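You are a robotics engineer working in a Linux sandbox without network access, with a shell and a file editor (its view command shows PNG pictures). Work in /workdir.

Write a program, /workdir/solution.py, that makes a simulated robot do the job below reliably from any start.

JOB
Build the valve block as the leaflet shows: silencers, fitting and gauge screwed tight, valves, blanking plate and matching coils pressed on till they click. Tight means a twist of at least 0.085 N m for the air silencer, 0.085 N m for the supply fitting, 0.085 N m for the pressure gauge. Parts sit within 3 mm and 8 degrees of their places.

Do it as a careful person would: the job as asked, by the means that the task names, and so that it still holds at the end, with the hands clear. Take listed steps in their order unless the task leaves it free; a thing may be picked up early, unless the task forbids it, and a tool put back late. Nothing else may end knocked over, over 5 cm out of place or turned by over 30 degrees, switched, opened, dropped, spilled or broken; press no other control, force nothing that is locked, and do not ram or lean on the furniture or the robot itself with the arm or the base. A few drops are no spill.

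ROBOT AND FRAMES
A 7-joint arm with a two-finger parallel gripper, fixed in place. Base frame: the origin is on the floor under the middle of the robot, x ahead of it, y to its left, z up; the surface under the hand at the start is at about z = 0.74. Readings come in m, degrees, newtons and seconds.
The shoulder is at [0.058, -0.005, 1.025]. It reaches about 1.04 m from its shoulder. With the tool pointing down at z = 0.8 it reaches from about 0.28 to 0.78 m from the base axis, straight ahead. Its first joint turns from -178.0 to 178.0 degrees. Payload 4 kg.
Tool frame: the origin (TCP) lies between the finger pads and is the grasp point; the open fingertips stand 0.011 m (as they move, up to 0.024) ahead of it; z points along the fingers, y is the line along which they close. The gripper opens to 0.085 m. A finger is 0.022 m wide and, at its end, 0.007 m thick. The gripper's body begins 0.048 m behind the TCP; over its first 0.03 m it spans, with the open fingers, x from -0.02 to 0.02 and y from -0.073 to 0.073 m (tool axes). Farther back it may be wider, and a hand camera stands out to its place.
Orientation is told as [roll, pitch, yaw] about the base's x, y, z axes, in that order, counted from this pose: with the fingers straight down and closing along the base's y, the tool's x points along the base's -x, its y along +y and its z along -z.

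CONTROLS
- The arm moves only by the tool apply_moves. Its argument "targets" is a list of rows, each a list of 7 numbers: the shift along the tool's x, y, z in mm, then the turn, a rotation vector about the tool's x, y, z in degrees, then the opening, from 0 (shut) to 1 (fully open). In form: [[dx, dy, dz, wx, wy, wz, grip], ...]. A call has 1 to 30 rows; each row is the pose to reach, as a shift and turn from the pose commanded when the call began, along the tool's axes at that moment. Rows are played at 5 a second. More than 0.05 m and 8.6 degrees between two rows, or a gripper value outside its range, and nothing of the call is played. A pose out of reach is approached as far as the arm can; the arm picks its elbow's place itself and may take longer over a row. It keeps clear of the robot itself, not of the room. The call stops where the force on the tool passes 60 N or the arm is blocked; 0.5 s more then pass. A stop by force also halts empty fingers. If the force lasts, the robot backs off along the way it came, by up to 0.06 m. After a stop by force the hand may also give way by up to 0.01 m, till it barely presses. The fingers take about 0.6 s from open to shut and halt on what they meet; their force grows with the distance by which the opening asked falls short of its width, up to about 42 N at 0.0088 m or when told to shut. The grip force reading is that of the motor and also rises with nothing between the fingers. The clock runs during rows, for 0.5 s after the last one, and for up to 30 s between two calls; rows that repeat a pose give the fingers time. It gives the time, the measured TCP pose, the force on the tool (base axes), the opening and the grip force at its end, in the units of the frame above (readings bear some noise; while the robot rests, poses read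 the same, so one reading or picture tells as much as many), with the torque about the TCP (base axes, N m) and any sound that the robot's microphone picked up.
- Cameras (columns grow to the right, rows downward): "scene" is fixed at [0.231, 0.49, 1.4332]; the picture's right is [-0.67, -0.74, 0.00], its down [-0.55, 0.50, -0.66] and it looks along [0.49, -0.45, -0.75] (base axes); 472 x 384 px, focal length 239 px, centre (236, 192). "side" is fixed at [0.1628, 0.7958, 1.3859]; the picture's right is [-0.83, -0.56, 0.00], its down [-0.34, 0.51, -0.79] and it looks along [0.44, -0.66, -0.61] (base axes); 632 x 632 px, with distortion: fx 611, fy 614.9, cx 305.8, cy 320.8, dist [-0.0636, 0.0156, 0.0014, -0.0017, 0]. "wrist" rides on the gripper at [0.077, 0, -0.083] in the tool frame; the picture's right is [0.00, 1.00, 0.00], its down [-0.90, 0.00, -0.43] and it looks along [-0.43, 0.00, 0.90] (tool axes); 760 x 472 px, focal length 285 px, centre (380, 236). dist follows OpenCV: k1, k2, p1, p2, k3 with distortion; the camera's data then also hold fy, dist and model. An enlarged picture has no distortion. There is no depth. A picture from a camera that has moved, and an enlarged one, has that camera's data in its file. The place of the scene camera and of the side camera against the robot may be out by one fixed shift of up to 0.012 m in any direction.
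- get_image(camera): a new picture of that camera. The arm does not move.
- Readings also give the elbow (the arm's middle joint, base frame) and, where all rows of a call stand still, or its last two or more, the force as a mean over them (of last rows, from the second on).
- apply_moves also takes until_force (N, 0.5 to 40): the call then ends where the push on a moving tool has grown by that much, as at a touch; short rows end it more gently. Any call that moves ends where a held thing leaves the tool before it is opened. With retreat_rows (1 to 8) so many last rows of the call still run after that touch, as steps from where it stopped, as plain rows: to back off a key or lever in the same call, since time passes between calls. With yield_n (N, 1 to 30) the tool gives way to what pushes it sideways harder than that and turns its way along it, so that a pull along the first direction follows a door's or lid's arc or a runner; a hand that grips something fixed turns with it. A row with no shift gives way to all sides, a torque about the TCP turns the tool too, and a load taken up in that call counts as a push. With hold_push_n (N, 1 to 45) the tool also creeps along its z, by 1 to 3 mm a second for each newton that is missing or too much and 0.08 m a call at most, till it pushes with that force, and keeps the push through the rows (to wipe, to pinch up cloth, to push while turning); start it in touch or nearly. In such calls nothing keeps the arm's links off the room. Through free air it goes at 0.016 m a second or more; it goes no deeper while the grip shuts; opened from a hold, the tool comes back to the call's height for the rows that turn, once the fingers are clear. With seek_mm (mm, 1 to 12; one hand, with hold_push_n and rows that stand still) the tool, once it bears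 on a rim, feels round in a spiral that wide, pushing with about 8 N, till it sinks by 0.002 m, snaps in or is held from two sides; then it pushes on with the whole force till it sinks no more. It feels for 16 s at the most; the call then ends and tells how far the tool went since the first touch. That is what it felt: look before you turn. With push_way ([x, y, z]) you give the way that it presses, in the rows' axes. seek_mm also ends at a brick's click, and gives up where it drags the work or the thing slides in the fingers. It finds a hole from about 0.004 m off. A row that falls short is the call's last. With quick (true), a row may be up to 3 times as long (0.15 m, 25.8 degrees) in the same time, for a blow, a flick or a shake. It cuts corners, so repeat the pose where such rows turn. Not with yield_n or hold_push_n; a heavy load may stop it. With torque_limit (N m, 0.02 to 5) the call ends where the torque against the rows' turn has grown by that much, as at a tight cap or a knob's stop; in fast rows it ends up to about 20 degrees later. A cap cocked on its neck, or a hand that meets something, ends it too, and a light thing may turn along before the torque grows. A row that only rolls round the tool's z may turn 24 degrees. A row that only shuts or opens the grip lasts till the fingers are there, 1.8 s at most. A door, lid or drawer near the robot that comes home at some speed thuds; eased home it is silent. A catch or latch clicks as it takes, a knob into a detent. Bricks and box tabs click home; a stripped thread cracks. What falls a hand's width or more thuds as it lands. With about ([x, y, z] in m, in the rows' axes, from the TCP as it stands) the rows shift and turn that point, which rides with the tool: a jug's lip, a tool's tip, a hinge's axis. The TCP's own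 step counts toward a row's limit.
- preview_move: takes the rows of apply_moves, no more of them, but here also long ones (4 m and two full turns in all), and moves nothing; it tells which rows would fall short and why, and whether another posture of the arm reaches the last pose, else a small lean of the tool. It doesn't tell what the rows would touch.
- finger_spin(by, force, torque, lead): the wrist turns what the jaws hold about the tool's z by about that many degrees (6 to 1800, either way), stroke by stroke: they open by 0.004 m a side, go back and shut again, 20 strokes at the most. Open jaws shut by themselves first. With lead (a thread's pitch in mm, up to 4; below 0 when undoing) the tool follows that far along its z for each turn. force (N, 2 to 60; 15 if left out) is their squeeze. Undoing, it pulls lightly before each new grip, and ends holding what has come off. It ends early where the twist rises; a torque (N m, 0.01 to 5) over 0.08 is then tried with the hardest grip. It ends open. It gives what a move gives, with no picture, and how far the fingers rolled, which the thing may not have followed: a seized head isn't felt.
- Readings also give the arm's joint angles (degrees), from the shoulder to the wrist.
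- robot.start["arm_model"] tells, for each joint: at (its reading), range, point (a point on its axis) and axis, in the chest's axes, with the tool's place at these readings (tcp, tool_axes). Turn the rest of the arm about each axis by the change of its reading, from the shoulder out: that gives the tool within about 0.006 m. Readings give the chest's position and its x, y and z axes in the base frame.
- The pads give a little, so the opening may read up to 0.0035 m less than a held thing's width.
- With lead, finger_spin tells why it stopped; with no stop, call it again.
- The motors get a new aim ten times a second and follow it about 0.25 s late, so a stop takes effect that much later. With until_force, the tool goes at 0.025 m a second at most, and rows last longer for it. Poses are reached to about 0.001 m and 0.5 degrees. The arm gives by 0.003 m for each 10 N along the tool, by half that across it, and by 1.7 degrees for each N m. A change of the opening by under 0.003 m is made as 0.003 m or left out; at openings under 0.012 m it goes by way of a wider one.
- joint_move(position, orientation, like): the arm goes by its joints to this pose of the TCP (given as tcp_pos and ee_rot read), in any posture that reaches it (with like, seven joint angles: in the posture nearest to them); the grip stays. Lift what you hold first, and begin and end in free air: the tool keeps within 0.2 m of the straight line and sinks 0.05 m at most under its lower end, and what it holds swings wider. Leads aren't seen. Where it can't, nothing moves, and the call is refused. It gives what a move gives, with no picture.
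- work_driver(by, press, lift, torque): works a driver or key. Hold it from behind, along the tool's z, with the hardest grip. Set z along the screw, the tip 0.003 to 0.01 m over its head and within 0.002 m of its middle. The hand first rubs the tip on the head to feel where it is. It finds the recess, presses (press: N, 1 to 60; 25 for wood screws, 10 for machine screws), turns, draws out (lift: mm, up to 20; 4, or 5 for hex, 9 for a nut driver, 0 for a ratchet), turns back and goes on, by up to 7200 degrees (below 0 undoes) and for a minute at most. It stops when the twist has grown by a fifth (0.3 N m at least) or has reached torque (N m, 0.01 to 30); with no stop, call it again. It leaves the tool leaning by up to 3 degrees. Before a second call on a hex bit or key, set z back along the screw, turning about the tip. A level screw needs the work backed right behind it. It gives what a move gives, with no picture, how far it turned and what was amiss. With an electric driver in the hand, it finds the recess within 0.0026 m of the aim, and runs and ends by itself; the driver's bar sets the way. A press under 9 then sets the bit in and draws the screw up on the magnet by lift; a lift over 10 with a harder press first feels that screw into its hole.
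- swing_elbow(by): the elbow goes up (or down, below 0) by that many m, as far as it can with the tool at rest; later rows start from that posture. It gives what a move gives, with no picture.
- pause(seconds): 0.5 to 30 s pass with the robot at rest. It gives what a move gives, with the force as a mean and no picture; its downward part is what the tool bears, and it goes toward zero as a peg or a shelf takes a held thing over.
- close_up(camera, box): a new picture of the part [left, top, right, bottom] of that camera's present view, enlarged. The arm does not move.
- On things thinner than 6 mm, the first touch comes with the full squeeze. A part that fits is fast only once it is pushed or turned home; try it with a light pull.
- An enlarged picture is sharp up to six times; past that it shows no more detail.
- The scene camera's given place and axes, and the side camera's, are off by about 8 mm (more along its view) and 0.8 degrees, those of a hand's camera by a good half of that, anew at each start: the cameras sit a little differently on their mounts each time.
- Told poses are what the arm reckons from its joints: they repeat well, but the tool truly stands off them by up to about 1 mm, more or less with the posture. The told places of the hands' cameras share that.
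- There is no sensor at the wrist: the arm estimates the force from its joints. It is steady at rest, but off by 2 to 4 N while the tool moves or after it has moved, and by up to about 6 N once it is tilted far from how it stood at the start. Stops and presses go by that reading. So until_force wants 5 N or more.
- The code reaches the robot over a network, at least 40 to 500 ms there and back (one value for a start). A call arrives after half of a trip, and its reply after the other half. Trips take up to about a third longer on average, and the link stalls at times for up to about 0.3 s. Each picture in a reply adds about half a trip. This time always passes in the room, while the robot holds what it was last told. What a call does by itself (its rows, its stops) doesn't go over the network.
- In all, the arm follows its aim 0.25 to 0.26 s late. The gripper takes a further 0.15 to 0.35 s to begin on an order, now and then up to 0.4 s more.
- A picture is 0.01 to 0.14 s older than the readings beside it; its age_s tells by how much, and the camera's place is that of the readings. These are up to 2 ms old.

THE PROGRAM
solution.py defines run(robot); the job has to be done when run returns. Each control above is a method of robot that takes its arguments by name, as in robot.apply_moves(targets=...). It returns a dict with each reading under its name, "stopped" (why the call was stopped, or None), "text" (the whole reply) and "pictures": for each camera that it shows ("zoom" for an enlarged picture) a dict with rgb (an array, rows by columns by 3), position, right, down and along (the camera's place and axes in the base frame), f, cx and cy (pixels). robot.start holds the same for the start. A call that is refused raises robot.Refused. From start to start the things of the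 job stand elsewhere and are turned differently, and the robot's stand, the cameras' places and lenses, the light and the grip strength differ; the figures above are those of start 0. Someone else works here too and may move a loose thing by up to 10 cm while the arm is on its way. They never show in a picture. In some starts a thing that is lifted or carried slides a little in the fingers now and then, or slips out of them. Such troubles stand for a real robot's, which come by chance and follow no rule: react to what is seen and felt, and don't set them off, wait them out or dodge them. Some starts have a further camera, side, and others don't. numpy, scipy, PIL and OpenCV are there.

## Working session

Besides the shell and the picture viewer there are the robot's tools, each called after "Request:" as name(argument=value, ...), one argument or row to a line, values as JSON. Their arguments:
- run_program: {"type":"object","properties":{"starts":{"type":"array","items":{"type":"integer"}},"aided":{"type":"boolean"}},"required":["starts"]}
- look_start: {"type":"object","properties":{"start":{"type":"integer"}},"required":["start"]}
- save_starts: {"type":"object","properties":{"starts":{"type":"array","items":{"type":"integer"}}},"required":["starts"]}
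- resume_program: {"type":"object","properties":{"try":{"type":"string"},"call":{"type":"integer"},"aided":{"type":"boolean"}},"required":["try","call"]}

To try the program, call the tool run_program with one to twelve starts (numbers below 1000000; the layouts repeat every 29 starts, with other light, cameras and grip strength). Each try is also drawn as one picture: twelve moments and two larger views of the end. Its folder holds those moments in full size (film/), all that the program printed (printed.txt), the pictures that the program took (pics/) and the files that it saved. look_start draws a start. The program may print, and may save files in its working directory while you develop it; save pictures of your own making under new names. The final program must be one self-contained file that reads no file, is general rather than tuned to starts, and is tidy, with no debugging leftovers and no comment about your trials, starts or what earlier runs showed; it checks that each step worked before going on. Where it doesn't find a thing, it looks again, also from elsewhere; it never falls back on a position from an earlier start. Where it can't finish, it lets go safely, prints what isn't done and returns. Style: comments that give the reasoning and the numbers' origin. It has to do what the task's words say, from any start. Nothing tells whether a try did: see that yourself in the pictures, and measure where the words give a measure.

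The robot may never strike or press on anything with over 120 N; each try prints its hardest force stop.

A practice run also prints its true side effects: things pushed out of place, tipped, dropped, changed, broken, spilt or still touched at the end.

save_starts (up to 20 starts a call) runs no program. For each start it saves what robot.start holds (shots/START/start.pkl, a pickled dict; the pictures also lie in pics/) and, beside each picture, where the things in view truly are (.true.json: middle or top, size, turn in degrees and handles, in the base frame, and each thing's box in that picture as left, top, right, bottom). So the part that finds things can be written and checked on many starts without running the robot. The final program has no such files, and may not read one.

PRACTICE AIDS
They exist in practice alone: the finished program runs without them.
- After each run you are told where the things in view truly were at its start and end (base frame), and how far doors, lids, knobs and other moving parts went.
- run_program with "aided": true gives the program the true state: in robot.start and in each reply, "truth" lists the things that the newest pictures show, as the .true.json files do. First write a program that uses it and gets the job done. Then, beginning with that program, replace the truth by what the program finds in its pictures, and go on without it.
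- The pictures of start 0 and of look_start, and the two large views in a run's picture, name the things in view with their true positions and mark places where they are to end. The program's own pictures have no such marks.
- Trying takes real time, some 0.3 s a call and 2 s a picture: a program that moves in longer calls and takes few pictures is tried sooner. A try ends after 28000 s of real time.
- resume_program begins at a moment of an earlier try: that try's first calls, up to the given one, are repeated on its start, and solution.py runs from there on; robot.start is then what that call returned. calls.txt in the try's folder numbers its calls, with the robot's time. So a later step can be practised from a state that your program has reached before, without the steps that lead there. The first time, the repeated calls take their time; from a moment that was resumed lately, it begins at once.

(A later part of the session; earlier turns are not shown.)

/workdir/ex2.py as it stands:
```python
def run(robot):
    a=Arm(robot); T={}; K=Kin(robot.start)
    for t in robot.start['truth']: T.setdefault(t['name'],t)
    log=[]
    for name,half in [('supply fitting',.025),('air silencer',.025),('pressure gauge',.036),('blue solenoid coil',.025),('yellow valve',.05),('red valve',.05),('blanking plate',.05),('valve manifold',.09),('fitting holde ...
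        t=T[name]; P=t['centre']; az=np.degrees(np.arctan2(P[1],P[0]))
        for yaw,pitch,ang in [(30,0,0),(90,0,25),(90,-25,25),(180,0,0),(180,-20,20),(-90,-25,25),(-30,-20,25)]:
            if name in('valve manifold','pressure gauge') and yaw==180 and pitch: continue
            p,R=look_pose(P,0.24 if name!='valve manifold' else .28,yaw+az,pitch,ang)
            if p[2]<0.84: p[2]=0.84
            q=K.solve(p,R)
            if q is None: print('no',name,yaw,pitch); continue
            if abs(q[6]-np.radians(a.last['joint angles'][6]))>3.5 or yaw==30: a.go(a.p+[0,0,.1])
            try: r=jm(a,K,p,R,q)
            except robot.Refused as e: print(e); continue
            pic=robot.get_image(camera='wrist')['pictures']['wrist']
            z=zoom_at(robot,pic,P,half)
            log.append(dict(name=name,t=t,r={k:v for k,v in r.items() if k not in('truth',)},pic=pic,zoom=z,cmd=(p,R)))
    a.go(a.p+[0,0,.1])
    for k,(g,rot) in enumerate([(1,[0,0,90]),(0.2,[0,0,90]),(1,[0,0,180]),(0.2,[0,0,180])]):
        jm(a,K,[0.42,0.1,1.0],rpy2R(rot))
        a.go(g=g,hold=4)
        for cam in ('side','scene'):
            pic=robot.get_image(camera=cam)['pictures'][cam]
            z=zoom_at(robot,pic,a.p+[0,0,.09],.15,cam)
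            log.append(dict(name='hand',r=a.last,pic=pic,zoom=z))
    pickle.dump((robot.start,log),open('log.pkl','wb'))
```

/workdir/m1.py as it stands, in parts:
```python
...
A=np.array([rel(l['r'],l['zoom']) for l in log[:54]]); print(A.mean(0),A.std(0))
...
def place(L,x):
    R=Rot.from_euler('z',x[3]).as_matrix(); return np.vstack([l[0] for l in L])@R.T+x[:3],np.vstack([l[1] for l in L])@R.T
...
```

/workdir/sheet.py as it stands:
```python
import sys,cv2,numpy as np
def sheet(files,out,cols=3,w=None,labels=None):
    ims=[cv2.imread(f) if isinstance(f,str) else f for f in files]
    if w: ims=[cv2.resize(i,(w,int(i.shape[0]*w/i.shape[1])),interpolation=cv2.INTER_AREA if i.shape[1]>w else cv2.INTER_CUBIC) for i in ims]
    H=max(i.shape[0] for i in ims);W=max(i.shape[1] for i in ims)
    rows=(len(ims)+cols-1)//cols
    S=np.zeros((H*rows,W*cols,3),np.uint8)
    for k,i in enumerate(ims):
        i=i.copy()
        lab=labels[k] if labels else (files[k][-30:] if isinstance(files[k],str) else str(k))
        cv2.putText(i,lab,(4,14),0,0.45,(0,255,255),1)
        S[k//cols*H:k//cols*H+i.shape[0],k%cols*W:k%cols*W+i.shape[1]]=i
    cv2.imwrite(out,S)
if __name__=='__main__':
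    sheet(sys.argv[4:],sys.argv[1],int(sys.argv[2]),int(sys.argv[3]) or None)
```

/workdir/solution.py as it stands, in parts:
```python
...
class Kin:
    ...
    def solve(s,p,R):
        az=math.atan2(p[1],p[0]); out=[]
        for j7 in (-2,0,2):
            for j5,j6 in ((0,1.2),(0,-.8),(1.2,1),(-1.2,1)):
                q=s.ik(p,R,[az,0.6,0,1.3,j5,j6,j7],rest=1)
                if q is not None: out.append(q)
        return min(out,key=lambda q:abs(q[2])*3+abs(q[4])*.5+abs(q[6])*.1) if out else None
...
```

View /workdir/v/a.png

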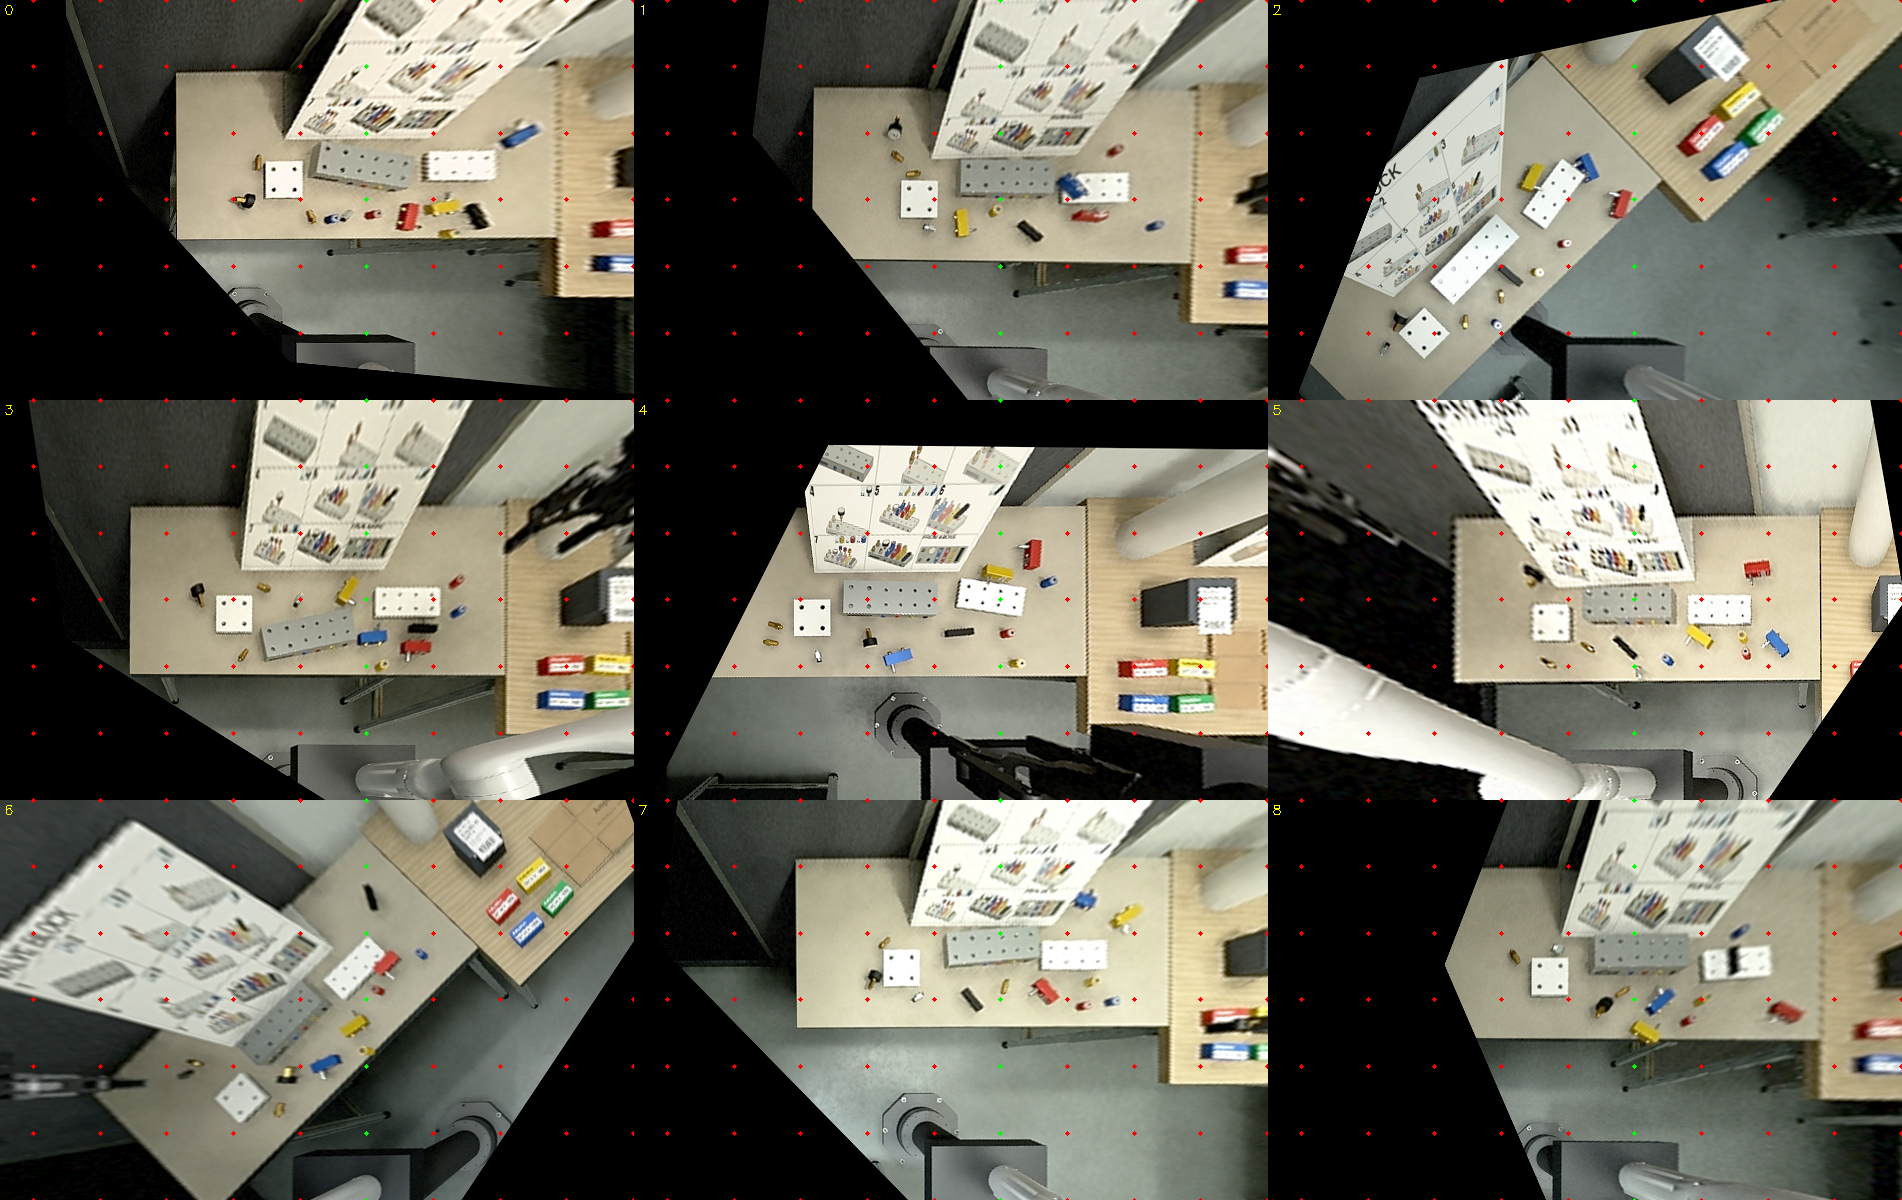

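```bash
cd /workdir; mkdir -p src
cat > src/10_geometry.py <<'E'
import itertools
import math

import cv2
import numpy as np
from scipy.spatial import ConvexHull

MM = 0.001
DEG = math.pi / 180
X, Y, Z = np.eye(3)
BENCH_Z = 0.74          # the work surface, from the task


class Trouble(Exception):
    """A step did not work; the caller looks again and retries."""


# ---------------------------------------------------------------- poses

def turn(axis, angle):
    """Rotation matrix about a unit axis."""
    return cv2.Rodrigues(np.asarray(axis, float) * angle)[0]


def rotvec(R):
    return cv2.Rodrigues(np.ascontiguousarray(R))[0].ravel()


def pose(R=None, p=(0, 0, 0)):
    T = np.eye(4)
    if R is not None:
        T[:3, :3] = R
    T[:3, 3] = p
    return T


def flat_pose(x, y, z, yaw):
    return pose(turn(Z, yaw), (x, y, z))


def inverse(T):
    return pose(T[:3, :3].T, -T[:3, :3].T @ T[:3, 3])


def carry(T, points):
    return np.asarray(points) @ T[:3, :3].T + T[:3, 3]


def shifted(T, by):
    return pose(T[:3, :3], T[:3, 3] + by)


def unit(v):
    return v / (np.linalg.norm(v, axis=-1, keepdims=True) + 1e-12)


def angle_between(a, b):
    return math.acos(np.clip(unit(a) @ unit(b), -1, 1))


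def nearest_rotation(M):
    u, _, v = np.linalg.svd(M)
    return u @ v


def gap(A, B):
    """Distance and angle between two poses."""
    return np.linalg.norm(A[:3, 3] - B[:3, 3]), np.linalg.norm(rotvec(A[:3, :3].T @ B[:3, :3]))


def blend(A, B, s):
    R = A[:3, :3] @ turn(rotvec(A[:3, :3].T @ B[:3, :3]), s)
    return pose(R, A[:3, 3] * (1 - s) + B[:3, 3] * s)


# ---------------------------------------------------------------- shapes

class Solid:
    """A convex piece of one paint, given by its corners in mm."""

    def __init__(self, paint, corners):
        self.paint = paint
        self.hull = ConvexHull(np.asarray(corners, float) * MM)
        self.corners = self.hull.points[self.hull.vertices]
        self.planes = self.hull.equations[np.unique(self.hull.equations.round(5), axis=0, return_index=True)[1]]

    def distance(self, points):
        """Signed distance; it errs on the short side near edges."""
        return (points @ self.planes[:, :3].T + self.planes[:, 3]).max(1)

    def edges(self, step):
        """Points along the edges: rows of place, tangent and the normals of the two faces."""
        rows, normals = [], self.hull.equations[:, :3]
        for i, (face, others) in enumerate(zip(self.hull.simplices, self.hull.neighbors)):
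            for k, j in enumerate(others):
                if j > i and normals[i] @ normals[j] < 0.9999:
                    a, b = self.hull.points[np.delete(face, k)]
                    n = max(1, round(np.linalg.norm(b - a) / step))
                    rows += [np.r_[a + (b - a) * (m + 0.5) / n, unit(b - a), normals[i], normals[j]] for m in range(n)]
        return np.array(rows)

    def skin(self, step):
        """Points spread over the surface, corners included."""
        points = []
        for a, b, c in self.hull.points[self.hull.simplices]:
            n = math.ceil(2 * max(np.linalg.norm([b - a, c - a, c - b], axis=1)) / step)
            u, v = np.array([(i, j) for i in range(n + 1) for j in range(n + 1 - i)]).T / n
            points.append(a + np.outer(u, b - a) + np.outer(v, c - a))
        points = np.vstack(points)
        return np.vstack([self.corners, points[np.unique(np.round(points / step), axis=0, return_index=True)[1]]])

    def hides(self, eye, points):
        """Which points have this solid between them and the eye."""
        at_eye = self.planes[:, :3] @ eye + self.planes[:, 3]
        at_point = points @ self.planes[:, :3].T + self.planes[:, 3]
        cut = at_eye / (at_eye - at_point + 1e-12)
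        enter = np.where(at_eye > at_point, cut, 0).max(1)
        leave = np.where(at_eye > at_point, 1, cut).min(1)
        return np.maximum(enter, 0) < np.minimum(leave, 1)


def box(paint, xs, ys, zs):
    return Solid(paint, list(itertools.product(xs, ys, zs)))


def lathe(paint, profile, y=0.0, sides=24):
    """A turned piece from (z, radius) pairs; with six sides, a hexagon with flats toward +-y."""
    angles = np.arange(sides) * 2 * math.pi / sides
    return Solid(paint, [(r * math.cos(a), y + r * math.sin(a), z) for z, r in profile for a in angles])


def hexagon(paint, flats, z0, z1):
    return lathe(paint, [(z0, flats / 3 ** 0.5), (z1, flats / 3 ** 0.5)], sides=6)


class Shape:
    """A rigid thing: convex solids, and holes (x, y, z, radius in mm) that open upward."""

    def __init__(self, solids, holes=(), step=1.2 * MM):
        self.solids = solids
        self.holes = np.array(holes, float).reshape(-1, 4) * MM
        self.corners = np.vstack([s.corners for s in solids])
        self.middle = (self.corners.min(0) + self.corners.max(0)) / 2
        self.radius = np.linalg.norm(self.corners - self.middle, axis=1).max()
        rows = [s.edges(step) for s in solids]
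        angles = np.arange(20) * math.pi / 10
        ring = np.c_[np.cos(angles), np.sin(angles), 0 * angles]
        for hole in self.holes:
            rows.append(np.hstack([hole[:3] + hole[3] * ring, np.cross(Z, ring), np.tile(Z, (len(ring), 2))]))
        self.owner = np.concatenate([np.full(len(r), i) for i, r in enumerate(rows)])
        self.edges = np.vstack(rows)
        self.is_rim = self.owner >= len(solids)
        self.skin = np.vstack([s.skin(4 * step) for s in solids])

    def distance(self, points):
        return np.min([s.distance(points) for s in self.solids], axis=0)


# Sizes in mm, measured on enlarged wrist pictures.  A part's origin is the middle of its lower
# end (thread tip, peg tips) and its z is up when it is fitted.  Threads and pegs are 8 mm long.
SHANK = 8 * MM


def thread(paint):
    return lathe(paint, [(0, 4.7), (1.5, 6.0), (8, 6.0)])


def pegs():
    return [lathe("gold", [(0, 3.3), (1.5, 4.5), (8, 4.5)], y) for y in (-20, 20)]


def valve_shape(colour):
    stem = lathe("chrome", [(38, 4.4), (63.5, 4.4), (65, 3.2)], 20)
    return Shape([box(colour, (-10, 10), (-38, 38), (8, 38)), stem] + pegs())


def coil_shape(colour):
    return Shape([lathe(colour, [(0, 12.5), (24, 12.5)]), lathe("chrome", [(24, 9), (26, 9)])], [(0, 0, 26, 4.85)])


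SHAPES = {
    "silencer": Shape([hexagon("gold", 17, 8, 20), lathe("gold", [(20, 8), (40, 7), (42, 5)]), thread("gold")]),
    "fitting": Shape([hexagon("chrome", 18, 8, 24), lathe("chrome", [(24, 8.2), (32, 8.2)]),
                      lathe("black", [(32, 7.7), (36, 7.7)]), thread("chrome")]),
    "gauge": Shape([lathe("black", [(30, 17), (33, 20), (51, 20), (52, 19)], sides=32),
                    lathe("gold", [(8, 7.5), (30, 7.5)]), thread("gold")]),
    "plate": Shape([box("black", (-10, 10), (-38, 38), (8, 24))] + pegs()),
    # The manifold's x runs from the silencers to the blanking plate, its y to the rear.
    "manifold": Shape([box("grey", (-130, 130), (-45, 45), (0, 32))],
                      [(x, y, 32, 6.6) for x in (-110, -60) for y in (-26, 26)]
                      + [(x, y, 32, 4.9) for x in (-13, 27, 67, 107) for y in (-20, 20)], 4 * MM),
    "fitting holder": Shape([box("white", (-52, 52), (-52, 52), (0, 15))],
                            [(x, y, 15, 7.15) for x in (-30, 30) for y in (-30, 30)], 4 * MM),
    "valve holder": Shape([box("white", (-92, 92), (-40, 40), (0, 15))],
                          [(x, y, 15, 5.4) for x in (-69, -23, 23, 69) for y in (-20, 20)], 4 * MM),
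    # The leaflet leans back from its foot (y = 0); the wedge takes in its stand.
    "leaflet": Shape([Solid("white", [(x, y, z) for x in (-210, 210)
                                      for y, z in ((0, 0), (186, 265), (193, 265), (193, 0))])], step=8 * MM),
}
PAINT = {"blue": "blue", "red": "red", "yellow": "gold"}       # yellow and brass look alike in shade
for _colour, _paint in PAINT.items():
    SHAPES[_colour + " valve"] = valve_shape(_paint)
    SHAPES[_colour + " coil"] = coil_shape(_paint)


# ---------------------------------------------------------------- the hand

OPEN = 85 * MM


def fingertip(width):
    """How far the fingertips stand ahead of the TCP.

    The fingers swing on 57.5 mm links; this gives the task's 11 mm when open and 24 mm when shut.
    """
    return (11 - 44 + math.sqrt(57.5 ** 2 - (width / MM / 2 - 5.7) ** 2)) * MM


def link(a, b, radius, half_width, side):
    """A bar of a finger's linkage between the (y, z) joints a and b."""
    return Solid("black", [(x, side * (y + radius * math.cos(t)), z + radius * math.sin(t))
                           for x in (-half_width, half_width) for y, z in (a, b) for t in np.arange(8) * math.pi / 4])


class Hand:
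    """The gripper at one opening, in the tool frame (outline measured on side pictures, mm).

    For collisions it is a cloud of balls, whose radii hold the room to be kept round each piece.
    """
    cache = {}

    @classmethod
    def at(cls, width):
        key = int(round(np.clip(width, 0, OPEN) / MM))
        if key not in cls.cache:
            cls.cache[key] = cls(key)
        return cls.cache[key]

    def __init__(self, width):
        y, tip = width / 2, fingertip(width * MM) / MM
        knee = (y + 25.5, tip - 49)
        crank = (62 + 4 * math.sin(width / 85 * math.pi), -64 - 24 * width / 85)
        self.pads, self.links = [], []
        for side in (-1, 1):
            self.pads += [box("black", (-11, 11), (side * y, side * (y + 7)), (tip - 37.5, tip)),
                          box("black", (-8, 8), (side * (y + 7), side * (y + 13.5)), (tip - 37.5, tip - 6.5))]
            self.links += [link((y + 7.5, tip - 44.5), knee, 6.5, 13.5, side), link(knee, crank, 7, 14, side),
                           link((y + 7.5, tip - 44.5), (13, -77.5), 6, 19.5, side)]
        self.links.append(box("black", (-19, 19), (-20, 20), (-100, -49)))
        camera = Solid("black", [(x, y, z) for y in (-14, 14) for x, z in ((85, -84), (98, -107), (78, -116), (65, -94))])
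        bulk = [camera, box("black", (-53, -30), (-20, 20), (-122, -84)), box("white", (35, 77), (-47, 47), (-167, -138))]
        clouds = [(np.vstack([s.skin(5 * MM) for s in self.pads]), 0),
                  (np.vstack([s.skin(8 * MM) for s in self.links]), 2 * MM),
                  (np.vstack([s.skin(14 * MM) for s in bulk]), 5 * MM),
                  (np.outer(np.arange(-115, -300, -18), Z) * MM, 47 * MM)]
        self.points = np.vstack([c for c, _ in clouds])
        self.radii = np.concatenate([np.full(len(c), r) for c, r in clouds])


# ---------------------------------------------------------------- the world

class World:
    """What is known to stand on the bench: name -> pose, with the shape that goes by the name."""

    def __init__(self):
        self.poses = {}
        self.bench = None       # pose of the middle of the bench top, x along it, y to the rear
        self.fences = []        # (solid, pose) of things beyond the bench

    @staticmethod
    def kind(name):
        return name.rstrip(" 12")

    def shape(self, name):
        return SHAPES[self.kind(name)]

    def middle(self, name):
        return carry(self.poses[name], self.shape(name).middle)

    def room(self, points, radii=0.0, ignore=(), enough=0.03, floor=True):
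        """The smallest gap between a cloud of balls and anything known, up to `enough`."""
        radii = np.broadcast_to(radii, len(points))
        least = min(enough, (points[:, 2] - radii).min() - BENCH_Z) if floor else enough
        for name, T in self.poses.items():
            if name not in ignore:
                shape = self.shape(name)
                off = points - carry(T, shape.middle)
                near = np.einsum("ij,ij->i", off, off) < (shape.radius + radii + max(least, 0)) ** 2
                if near.any():
                    least = min(least, (shape.distance(carry(inverse(T), points[near])) - radii[near]).min())
        for solid, T in self.fences:
            least = min(least, (solid.distance(carry(inverse(T), points)) - radii).min())
        return least

    def hand_room(self, T, width, ignore=(), enough=0.03):
        hand = Hand.at(width)
        return self.room(carry(T, hand.points), hand.radii, ignore, enough)

    def hidden(self, eye, points, ignore=()):
        """Which points cannot be seen from the eye."""
        hidden = np.zeros(len(points), bool)
        centre = points.mean(0)
        spread = np.linalg.norm(points - centre, axis=1).max()
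        for name, T in self.poses.items():
            shape = self.shape(name)
            off_line = np.linalg.norm(np.cross(unit(centre - eye), carry(T, shape.middle) - eye))
            if name not in ignore and off_line < shape.radius + spread:
                back = inverse(T)
                for solid in shape.solids:
                    hidden |= solid.hides(carry(back, eye), carry(back, points))
        return hidden
E
cat > src/20_arm.py <<'E'


# ---------------------------------------------------------------- the arm

TOOL_DOWN = np.diag([-1.0, 1.0, -1.0])      # the tool's axes at roll = pitch = yaw = 0


def from_rpy(rpy):
    roll, pitch, yaw = np.radians(rpy)
    return turn(Z, yaw) @ turn(Y, pitch) @ turn(X, roll) @ TOOL_DOWN


def to_rpy(R):
    M = R @ TOOL_DOWN.T
    return [math.degrees(a) for a in (math.atan2(M[2, 1], M[2, 2]), -math.asin(np.clip(M[2, 0], -1, 1)),
                                      math.atan2(M[1, 0], M[0, 0]))]


class Kinematics:
    """Forward and inverse kinematics from the robot's own arm model."""

    MARGIN = 7 * DEG        # kept from each joint's end, so that straight moves from a posture stay possible

    def __init__(self, start):
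        model = start["arm_model"]
        chest = pose(np.array(start["chest axes"]).T, start["chest position"])
        self.q0 = np.radians(model["at"])
        self.low, self.high = (np.radians(model["range"]) + [self.MARGIN, -self.MARGIN]).T
        self.points = carry(chest, model["point"])
        self.axes = unit(np.array(model["axis"]) @ chest[:3, :3].T)
        self.tool = chest @ pose(nearest_rotation(np.array(model["tool_axes"]).T), model["tcp"])
        upright, joints, _ = self.forward(np.zeros(7))
        self.shoulder = np.r_[joints[0, :2], joints[1, 2]]
        self.upper, self.fore, self.hand = np.diff([joints[1, 2], joints[3, 2], joints[5, 2], upright[2, 3]])
        self.upright = upright[:3, :3]

    def forward(self, q):
        """The tool's pose, and a point and the axis of each joint."""
        R, shift, points, axes = np.eye(3), np.zeros(3), np.empty((7, 3)), np.empty((7, 3))
        for i in range(7):
            points[i], axes[i] = R @ self.points[i] + shift, R @ self.axes[i]
            R = R @ turn(self.axes[i], q[i] - self.q0[i])
            shift = points[i] - R @ self.points[i]
        return pose(R, shift) @ self.tool, points, axes

    def follow(self, T, q):
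        """The posture for T that is reached from q by small steps, or None."""
        for _ in range(25):
            now, points, axes = self.forward(q)
            error = np.r_[T[:3, 3] - now[:3, 3], 0.3 * rotvec(T[:3, :3] @ now[:3, :3].T)]
            if np.abs(error).max() < 0.2 * MM:
                return q
            J = np.vstack([np.cross(axes, now[:3, 3] - points).T, 0.3 * axes.T])
            step = J.T @ np.linalg.solve(J @ J.T + 1e-4 * np.eye(6), error)
            q = np.clip(q + step * min(1, 0.4 / np.abs(step).max()), self.low, self.high)
        return None

    def postures(self, T, near):
        """Rough postures for T with their costs, best first.

        The arm is treated as ball joint, hinge, ball joint (true to about 1 cm), and the elbow is
        swung round the line from shoulder to wrist.  Elbow-up postures with a bent wrist, far from
        the joints' ends and near the posture `near`, cost least.
        """
        reach = T[:3, 3] - self.hand * T[:3, 2] - self.shoulder
        d = np.linalg.norm(reach)
        cos_bend = (d * d - self.upper ** 2 - self.fore ** 2) / (2 * self.upper * self.fore)
        if not math.cos(self.high[3]) < cos_bend < math.cos(self.low[3]):
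            return []
        bend, along = math.acos(cos_bend), reach / d
        rise = math.atan2(self.fore * math.sin(bend), self.upper + self.fore * cos_bend)
        up, heading, found = unit(Z - along * along[2]), math.atan2(reach[1], reach[0]), []
        for swing in np.arange(-60, 61, 15) * DEG:
            upper = along * math.cos(rise) + turn(along, swing) @ up * math.sin(rise)
            q1, q2 = math.atan2(upper[1], upper[0]), math.acos(upper[2])
            if math.cos(q1 - heading) < 0:
                q1, q2 = q1 - math.copysign(math.pi, q1), -q2
            R = turn(Z, q1) @ turn(Y, q2)
            fore = R.T @ (reach - self.upper * upper)
            q3 = math.atan2(-fore[1], fore[0])
            W = (R @ turn(Z, -q3) @ turn(Y, bend)).T @ T[:3, :3] @ self.upright.T
            for s in (1, -1):
                q = np.array([q1, q2, q3, bend, -math.atan2(s * W[1, 2], s * W[0, 2]),
                              s * math.acos(np.clip(W[2, 2], -1, 1)), -math.atan2(s * W[2, 1], -s * W[2, 0])])
                slack = np.minimum(q - self.low, self.high - q)
                if slack.min() > 0:
                    cost = (swing ** 2 + 0.12 * np.abs(q - near).sum() + 4 * np.maximum(0, 0.3 - slack).sum()
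                            + 4 * max(0, 0.4 - abs(q[5])) + 0.15 * q[4] ** 2)
                    found.append((cost, q))
        return sorted(found, key=lambda f: f[0])


class Arm:
    """Moves the robot and keeps track of the commanded pose and of what the hand holds."""

    def __init__(self, robot, world):
        self.robot, self.world = robot, world
        self.kin = Kinematics(robot.start)
        self.opening = OPEN         # as commanded
        self.held = None            # name of the part in the fingers
        self.hold = None            # its pose in the tool frame
        self.read(robot.start)
        self.T = self.measured

    def read(self, reply):
        self.reply = reply
        self.measured = pose(from_rpy(reply["ee_rot"]), reply["tcp_pos"])
        self.q = np.radians(reply["joint angles"])
        self.width = reply["gripper_width"]
        self.force = np.array(reply["force"])

    def call(self, control, goal=None, **arguments):
        """One call of the robot.  After a stop the commanded pose is where the tool is."""
        try:
            reply = getattr(self.robot, control)(**arguments)
        except self.robot.Refused as refusal:
            raise Trouble(f"{control} was refused: {refusal}") from None
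        self.read(reply)
        arrived = goal is not None and not reply["stopped"] and "out of reach" not in reply["text"]
        self.T = goal if arrived else self.measured
        log_call(control, arguments, reply, goal)  # DEV
        return arrived

    def line(self, T=None, opening=None, speed=0.12, rest=0, **options):
        """Move straight to T; `rest` rows stand still at the end.  Tells whether it got there."""
        T = self.T if T is None else T
        self.opening = self.opening if opening is None else min(opening, OPEN)
        move = inverse(self.T) @ T
        move = np.r_[move[:3, 3] / MM, rotvec(move[:3, :3]) / DEG]
        rows = math.ceil(max(np.linalg.norm(move[:3]) * MM / (0.2 * speed), np.linalg.norm(move[3:]) / 7, 1))
        if rows + rest > 30:
            return (self.line(blend(self.T, T, 0.5), speed=speed, **options)
                    and self.line(T, speed=speed, rest=rest, **options))
        targets = [[*(move * min(1, k / rows)).tolist(), self.opening / OPEN] for k in range(1, rows + rest + 1)]
        return self.call("apply_moves", T, targets=targets, **options)

    def grip(self, opening):
        self.line(opening=opening, rest=3)

    # -- planning

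    def room(self, q, ignore=(), enough=0.03):
        """The gap between the world and the hand, the forearm and the held part in posture q."""
        T, joints, _ = self.kin.forward(q)
        hand = Hand.at(self.width)
        points = [carry(T, hand.points), np.linspace(joints[3], joints[5], 8)]
        radii = [hand.radii, np.full(8, 55 * MM)]
        if self.held:
            points.append(carry(T @ self.hold, self.world.shape(self.held).skin))
            radii.append(np.zeros(len(points[-1])))
        return self.world.room(np.vstack(points), np.concatenate(radii), ignore, enough)

    def posture(self, T, then=(), near=None):
        """(cost, joints) for T, from which the poses `then` can be reached in a straight line."""
        for cost, rough in self.kin.postures(T, self.q if near is None else near)[:4]:
            q = later = self.kin.follow(T, rough)
            for pose_after in then:
                later = None if later is None else self.kin.follow(pose_after, later)
            if later is not None:
                joints = self.kin.forward(q)[1]
                if self.world.room(np.linspace(joints[3], joints[5], 8), 55 * MM) > 0.01:
                    return cost, q
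        return None

    def route(self, goal):
        """Postures from here to `goal` with free joint-space lines between them.

        The tool is kept near a straight line and as low as the things on the bench allow, so that a
        part that slips falls a short way and onto the bench.
        """
        a, b = (self.kin.forward(q)[0][:3, 3] for q in (self.q, goal))
        steps = math.ceil(max(np.abs(goal - self.q).max() / (50 * DEG), np.linalg.norm(b - a) / 0.2, 1))
        ends = self.room(self.q), self.room(goal)
        for pull, lift in ((0, 0), (0, 0.03), (0, 0.06), (0, 0.1), (0.1, 0.05), (0.1, 0.12), (0, 0.16),
                           (0.2, 0.1), (0.2, 0.2), (0.1, 0.3), (0.3, 0.3)):
            way = [self.q]
            count = max(steps, 2) if pull else steps
            for k in range(count + 1):
                s = k / count
                q, p = self.q * (1 - s) + goal * s, a * (1 - s) + b * s
                p = p + Z * max(0, min(a[2], b[2]) + lift - p[2])
                if 0 < k < count:
                    p = p - unit(p * [1, 1, 0]) * min(pull, max(0, np.hypot(*p[:2]) - 0.45))
                T = self.kin.forward(q)[0]
                if 0 < k < count or p[2] > T[2, 3] + 0.01:
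                    tries = (self.kin.follow(pose(T[:3, :3], p - unit(p * [1, 1, 0]) * back), q) for back in (0, 0.04, 0.1))
                    way.append(next((found for found in tries if found is not None), q))
            way.append(goal)
            if self.is_free(way, a, b, ends):
                return way[1:]
        raise Trouble("no free way for the arm")

    def is_free(self, way, a, b, ends):
        """20 mm of room all the way; less only near an end that has less itself."""
        for q0, q1 in zip(way, way[1:]):
            for s in np.linspace(0, 1, 2 + int(np.abs(q1 - q0) @ [30, 30, 20, 20, 10, 10, 4]))[1:]:
                q = q0 + (q1 - q0) * s
                p = self.kin.forward(q)[0][:3, 3]
                need = min(0.02, *(room - 2 * MM + 0.2 * np.linalg.norm(p - end) for room, end in zip(ends, (a, b))))
                if self.room(q) < need:
                    return False
        return True

    def travel(self, T, q):
        """Go to the pose T in the posture q, through free air."""
        way = self.route(q)
        for k, step in enumerate(way):
            goal = T if k == len(way) - 1 else self.kin.forward(step)[0]
            if not self.call("joint_move", goal, position=goal[:3, 3].tolist(), orientation=to_rpy(goal[:3, :3]),
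                             like=np.degrees(step).tolist()):
                raise Trouble(f"stopped on the way: {self.reply['stopped']}")
E
cat > src/30_camera.py <<'E'


# ---------------------------------------------------------------- the wrist camera

# Where the robot takes the wrist camera to sit (right, down, along and place, in the tool frame).
_TILT = 25.5 * DEG
MOUNT = pose(np.array([[0, 1, 0], [-math.cos(_TILT), 0, -math.sin(_TILT)], [-math.sin(_TILT), 0, math.cos(_TILT)]]).T,
             (0.077, 0, -0.0815))


class Camera:
    """Takes wrist pictures.  `fix` is how the camera really sits against its told place."""

    def __init__(self, arm):
        self.arm, self.world = arm, arm.world
        self.fix = np.eye(4)
        self.bench_colour = None
        first = arm.robot.start["pictures"]["wrist"]
        self.f, self.centre = first["f"], np.array([first["cx"], first["cy"]])
        self.size = np.array(first["rgb"].shape[1::-1])

    def take(self, box=None):
        robot = self.arm.robot
        if box is None:
            picture = robot.get_image(camera="wrist")["pictures"]["wrist"]
        else:
            picture = robot.close_up(camera="wrist", box=[int(round(v)) for v in box])["pictures"]["zoom"]
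        log_picture(self, picture)  # DEV
        return View(self, picture, self.arm.width)

    def take_of(self, points, border=8 * MM):
        """An enlarged picture that shows these points and a border round them."""
        local = carry(inverse(self.arm.T @ MOUNT @ self.fix), points)
        pixels = local[:, :2] / local[:, 2:] * self.f + self.centre
        low, high = pixels.min(0), pixels.max(0)
        zoom = np.clip((self.size / (high - low + 2 * border * self.f / local[:, 2].min())).min(), 1, 6)
        half = self.size / zoom / 2
        middle = np.clip((low + high) / 2, half, self.size - half)
        return self.take([*(middle - half), *(middle + half)])

    def stance(self, target, eye, heading, ray=8 * DEG):
        """The tool pose that puts the camera at `eye` and shows `target` clear of the fingers.

        They hide the picture from 33 degrees off the tool's z; `ray` is the target's angle.
        `heading` turns the hand about the line of sight (the camera's side of the hand, from above).
        """
        sight = unit(target - eye)
        side = np.array([math.cos(heading), math.sin(heading), 0])
        side = unit(side - sight * (side @ sight))
        R = np.c_[side, np.cross(sight, side), sight] @ turn(Y, ray)
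        return pose(R, eye - R @ MOUNT[:3, 3])

    def look_at(self, target, distance, sight=-Z, ignore=(), unlike=(), headings=None, size=0.02):
        """Bring the camera to see `target` about along `sight`, but not along any of `unlike`."""
        choices = []
        sights = [sight] + [turn(Z, a * DEG) @ turn(Y, t * DEG) @ -Z for t in (15, 30, 45) for a in range(0, 360, 45)]
        for line in sights:
            cost = 3 * angle_between(line, sight) + 6 * sum(max(0, 0.6 - angle_between(line, u)) for u in unlike)
            choices += [(cost + 8 * extra, line, distance + extra) for extra in (0, 0.06, 0.15)]
        spots = target + size * np.array([0 * X, X, -X, Y, -Y])
        best = None
        for cost, line, length in sorted(choices, key=lambda c: c[0]):
            if best and cost > best[0] - 0.5:
                break
            eye = target - unit(line) * length
            cost += 4 * self.world.hidden(eye, spots, ignore).mean()
            for heading in np.arange(0, 360, 30) * DEG if headings is None else headings:
                T = self.stance(target, eye, heading)
                rough = self.arm.kin.postures(T, self.arm.q)
                if rough and (best is None or cost + rough[0][0] < best[0]) and self.world.hand_room(T, self.arm.width) > 0.02:
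                    found = self.arm.posture(T)
                    if found:
                        best = (cost + found[0], T, found[1], line)
        if best is None:
            raise Trouble("no place to look from")
        self.arm.travel(best[1], best[2])
        return best[3]


class View:
    """One wrist picture with its camera."""

    def __init__(self, camera, picture, width):
        self.camera, self.width = camera, width
        self.rgb, self.f = picture["rgb"], picture["f"]
        self.centre = np.array([picture["cx"], picture["cy"]]) - 0.5        # pixel middles lie at halves
        axes = np.array([picture["right"], picture["down"], picture["along"]]).T
        self.told = pose(nearest_rotation(axes), picture["position"])
        self.tool = self.told @ inverse(MOUNT)      # steadier than the tool's own reading
        self.cache = {}

    @property
    def T(self):
        return self.told @ self.camera.fix

    @property
    def eye(self):
        return self.T[:3, 3]

    def project(self, points):
        T = self.T
        local = (points - T[:3, 3]) @ T[:3, :3]
        return local[..., :2] / np.maximum(local[..., 2:], MM) * self.f + self.centre

    def on_plane(self, pixels, z):
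        """Where the pixels' rays meet a level plane."""
        rays = np.c_[(np.reshape(pixels, (-1, 2)) - self.centre) / self.f, np.ones(np.size(pixels) // 2)] @ self.T[:3, :3].T
        return self.eye + rays * (z - self.eye[2]) / np.minimum(rays[:, 2:], -1e-3)

    def shows(self, pixels, border=0):
        return ((pixels >= border) & (pixels <= np.array(self.rgb.shape[1::-1]) - 1 - border)).all(-1)

    def sample(self, image, pixels):
        pixels = pixels.astype(np.float32)
        return cv2.remap(image, pixels[..., 0], pixels[..., 1], cv2.INTER_LINEAR)

    def outline(self, points):
        """The convex outline of points in the picture, for OpenCV's drawing (1/16 pixel)."""
        return cv2.convexHull(np.clip(self.project(points) * 16, -1e6, 1e6).astype(np.int32))

    def tones(self):
        """The picture, smoothed and with dark tones spread out so that black things keep edges."""
        if "tones" not in self.cache:
            self.cache["tones"] = cv2.GaussianBlur(np.sqrt(self.rgb.astype(np.float32) / 255), (0, 0), 0.9)
        return self.cache["tones"]

    def clear(self):
        """1 where the picture is not hidden by the hand."""
        if "clear" not in self.cache:
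            mask = np.ones(self.rgb.shape[:2], np.uint8)
            hand = Hand.at(self.width)
            for solid in hand.pads + hand.links:
                cv2.fillConvexPoly(mask, self.outline(carry(self.tool, solid.corners)), 0, shift=4)
            self.cache["clear"] = mask
        return self.cache["clear"]
E
cat > dev.py <<'E'
import pickle as _pickle, time as _time
_LOG=None; _N=[0]; _T0=_time.time()
def log(*a):
    global _LOG
    if _LOG is None: _LOG=open('log.txt','w')
    np.set_printoptions(suppress=True,precision=4,linewidth=170)
    print(*a,file=_LOG,flush=True)
def log_call(control,arguments,reply,goal):
    _N[0]+=1
    extra=[l for l in reply['text'].split('\n') if not l.startswith(('t:','tcp_pos','ee_rot','force:','moment:','gripper_width','grip_force','joint angles','elbow','chest','joints allow','mean force','truth'))]
    a={k:v for k,v in arguments.items() if k not in('targets','position','orientation','like')}
    e='' if goal is None else 'err%s'%((np.array(reply['tcp_pos'])-goal[:3,3])*1000).round(1)
    log(f"  #{_N[0]} t={reply['t']} {control} {len(arguments.get('targets',[])) or ''} {a or ''} p={reply['tcp_pos']} r={reply['ee_rot']} F={reply['force']} w={reply['gripper_width']*1000:.1f} gf={reply['grip_force']} {e} q={np.round(reply['joint angles']).astype(int).tolist()}",' | '.join(extra))
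PICS=[]
def log_picture(camera,picture):
    _N[0]+=1
    ok,b=cv2.imencode('.png',picture['rgb'])
    rec=dict(n=_N[0],pic={k:v for k,v in picture.items() if k!='rgb'},png=b,width=camera.arm.width,fix=camera.fix.copy(),poses={k:v.copy() for k,v in camera.world.poses.items()},held=camera.arm.held,hold=camera.arm.hold,bench=camera.world.bench,colour=camera.bench_colour)
    with open('views.pkl','ab') as f: _pickle.dump(rec,f)
    PICS.append(_N[0]); log(f'  #{_N[0]} picture {len(PICS)-1} f={picture["f"]} real={_time.time()-_T0:.0f}')
E
cat > build.py <<'E'
import sys,glob,re
def source(final=False,extra=()):
    parts=[open(f).read() for f in sorted(glob.glob('/workdir/src/*.py'))]
    s=''.join(parts)
    if final: return ''.join(l for l in s.splitlines(True) if not l.rstrip().endswith('# DEV'))
    return s+'\n'+open('/workdir/dev.py').read()+''.join('\n'+open(f).read() for f in extra)
if __name__=='__main__':
    a=sys.argv[1:]; s=source('--final' in a,[f for f in a if f.endswith('.py')]); compile(s,'solution.py','exec'); open('/workdir/solution.py','w').write(s); print(len(s.splitlines()),'lines')
E
cat > lib.py <<'E'
import sys,pickle,time
sys.path.insert(0,'/workdir')
from build import source
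open('/tmp/_sol.py','w').write(source())
exec(compile(source(),'/tmp/_sol.py','exec'))
from sheet import sheet
np.set_printoptions(suppress=True,precision=4,linewidth=170)
def log(*a): print(*a)
class FakeRobot:
    class Refused(Exception): pass
    def __init__(s,n): s.start=pickle.load(open(f'/workdir/shots/{n}/start.pkl','rb'))
def load_views(run,cam):
    out=[]; import glob
    f=open(glob.glob(f'/workdir/runs/{run}*/views.pkl')[0],'rb')
    while True:
        try: r=pickle.load(f)
        except EOFError: return out
        v=View(cam,dict(r['pic'],rgb=cv2.imdecode(r['png'],1)),r['width']); v.rec=r; out.append(v)
def bright(v,g=.65): return (255*(v.rgb[:,:,::-1]/255.)**g).astype(np.uint8).copy()
E
cat > t.py <<'E'
t0=__import__('time').time()
from lib import *
print(time.time()-t0)
w=World(); a=Arm(FakeRobot(0),w); K=a.kin
print(K.shoulder,K.upper,K.fore,K.hand,K.upright)
rng=np.random.default_rng(0); t=time.time(); n=0
for i in range(200):
    T=pose(from_rpy([rng.uniform(-40,40),rng.uniform(-40,40),rng.uniform(-180,180)]),[rng.uniform(.45,.75),rng.uniform(-.3,.3),.8])
    P=K.postures(T,a.q)
    if P:
        e=gap(K.forward(P[0][1])[0],T)
        if i<4: print(e,np.degrees(P[0][1]).round(),P[0][0])
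        n+=a.posture(T) is not None
print(n,(time.time()-t)/200)
t=time.time(); h=Hand.at(.03); print(len(h.points),time.time()-t,{k:(len(s.edges),len(s.skin)) for k,s in SHAPES.items()})
E
python3 t.py
```

```text
1.8262035846710205
[ 0.06   -0.0001  1.0248] 0.42078926625408286 0.31426958957067175 0.30950001090173007 [[-1.      0.0001 -0.    ]
 [-0.0001 -1.      0.0001]
 [-0.      0.0001  1.    ]]
(np.float64(0.0013899001407462733), np.float64(0.000291599520419189)) [ 30.  49.  -0.  85.   6.  67. -17.] 0.5366926191737311
(np.float64(0.0037089267611443554), np.float64(0.00024977941805674487)) [ -0.  64. -17.  66.  -5.  93. -54.] 0.5097353749411557
(np.float64(0.010695924651740359), np.float64(0.0002751740829101014)) [  35.   67.   50.   75.  -13.   73. -152.] 1.0330762117148182
165 0.002060661315917969
1451 0.037459611892700195 {'silencer': (972, 321), 'fitting': (858, 370), 'gauge': (1792, 594), 'plate': (852, 454), 'manifold': (620, 290), 'fitting holder': (304, 106), 'valve holder': (440, 158), 'leaflet': (404, 413), 'blue valve': (1524, 701), 'blue coil': (788, 287), 'red valve': (1524, 701), 'red coil': (788, 287), 'yellow valve': (1524, 701), 'yellow coil': (788, 287)}
```

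```bash
cd /workdir; python3 - <<'E'
import pickle
for s in range(0,40):
    d=pickle.load(open(f'shots/{s}/start.pkl','rb')); print(s,d['pictures']['scene']['position'].round(2),d['pictures']['side']['position'].round(2),end='; ' if s%3!=2 else '\n')
E
python3 sheet.py v/a.png 2 800 shots/9/pics/000_side.png runs/006_start14/film/00_0s.png
```

```text
0 [0.23 0.49 1.43] [0.16 0.8  1.39]; 1 [0.23 0.49 1.43] [0.29 0.77 1.48]; 2 [0.41 0.64 1.28] [0.19 0.57 1.54]
3 [0.23 0.49 1.44] [0.23 0.62 1.51]; 4 [0.4  0.49 1.27] [ 0.22 -0.52  1.4 ]; 5 [0.4  0.64 1.27] [ 0.54 -0.38  1.94]
6 [0.07 0.49 1.28] [ 0.16 -0.59  1.4 ]; 7 [0.06 0.49 1.43] [0.35 0.73 1.33]; 8 [ 0.4  -0.63  1.43] [-0.02 -0.77  1.72]
9 [0.07 0.49 1.44] [-0.11  0.78  1.85]; 10 [0.23 0.64 1.43] [0.32 0.67 1.33]; 11 [ 0.06 -0.63  1.44] [-0.14 -0.77  1.53]
12 [0.4  0.49 1.27] [0.1  0.85 1.53]; 13 [0.07 0.49 1.28] [0.3  0.87 1.42]; 14 [ 0.06 -0.49  1.44] [ 0.01 -0.67  1.97]
15 [ 0.4  -0.48  1.27] [-0.04 -0.39  1.41]; 16 [0.06 0.64 1.44] [-0.17  0.83  1.61]; 17 [ 0.41 -0.64  1.43] [ 0.72 -0.76  1.85]
18 [0.06 0.64 1.43] [0.34 0.79 1.43]; 19 [0.23 0.49 1.27] [0.   0.68 1.82]; 20 [0.23 0.64 1.43] [0.26 0.77 1.51]
21 [0.07 0.49 1.28] [ 0.06 -0.44  1.49]; 22 [ 0.06 -0.49  1.44] [ 0.21 -0.62  1.4 ]; 23 [ 0.4  -0.63  1.28] [0.32 0.83 1.43]
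24 [0.41 0.49 1.43] [0.23 0.62 1.44]; 25 [0.41 0.49 1.27] [ 0.33 -0.79  1.38]; 26 [0.07 0.49 1.44] [0.22 0.58 1.62]
27 [0.23 0.48 1.28] [-0.05  0.84  1.62]; 28 [0.07 0.64 1.28] [ 0.13 -0.55  1.35]; 29 [ 0.07 -0.64  1.44] [-0.03  1.04  1.54]
30 [0.4  0.49 1.27] [ 0.35 -0.43  1.66]; 31 [ 0.41 -0.49  1.43] [ 0.19 -0.62  1.54]; 32 [0.07 0.65 1.43] [0.23 0.53 1.6 ]
33 [0.41 0.64 1.28] [0.13 0.53 1.58]; 34 [ 0.22 -0.63  1.43] [-0.3   0.6   1.56]; 35 [0.41 0.49 1.27] [0.04 0.98 1.54]
36 [ 0.06 -0.63  1.29] [ 0.23 -0.62  1.47]; 37 [ 0.23 -0.64  1.28] [ 0.24 -0.68  1.39]; 38 [0.4  0.64 1.27] [ 0.15 -0.36  1.61]
39 [ 0.23 -0.64  1.44] [ 0.21 -0.58  1.91]; 
```

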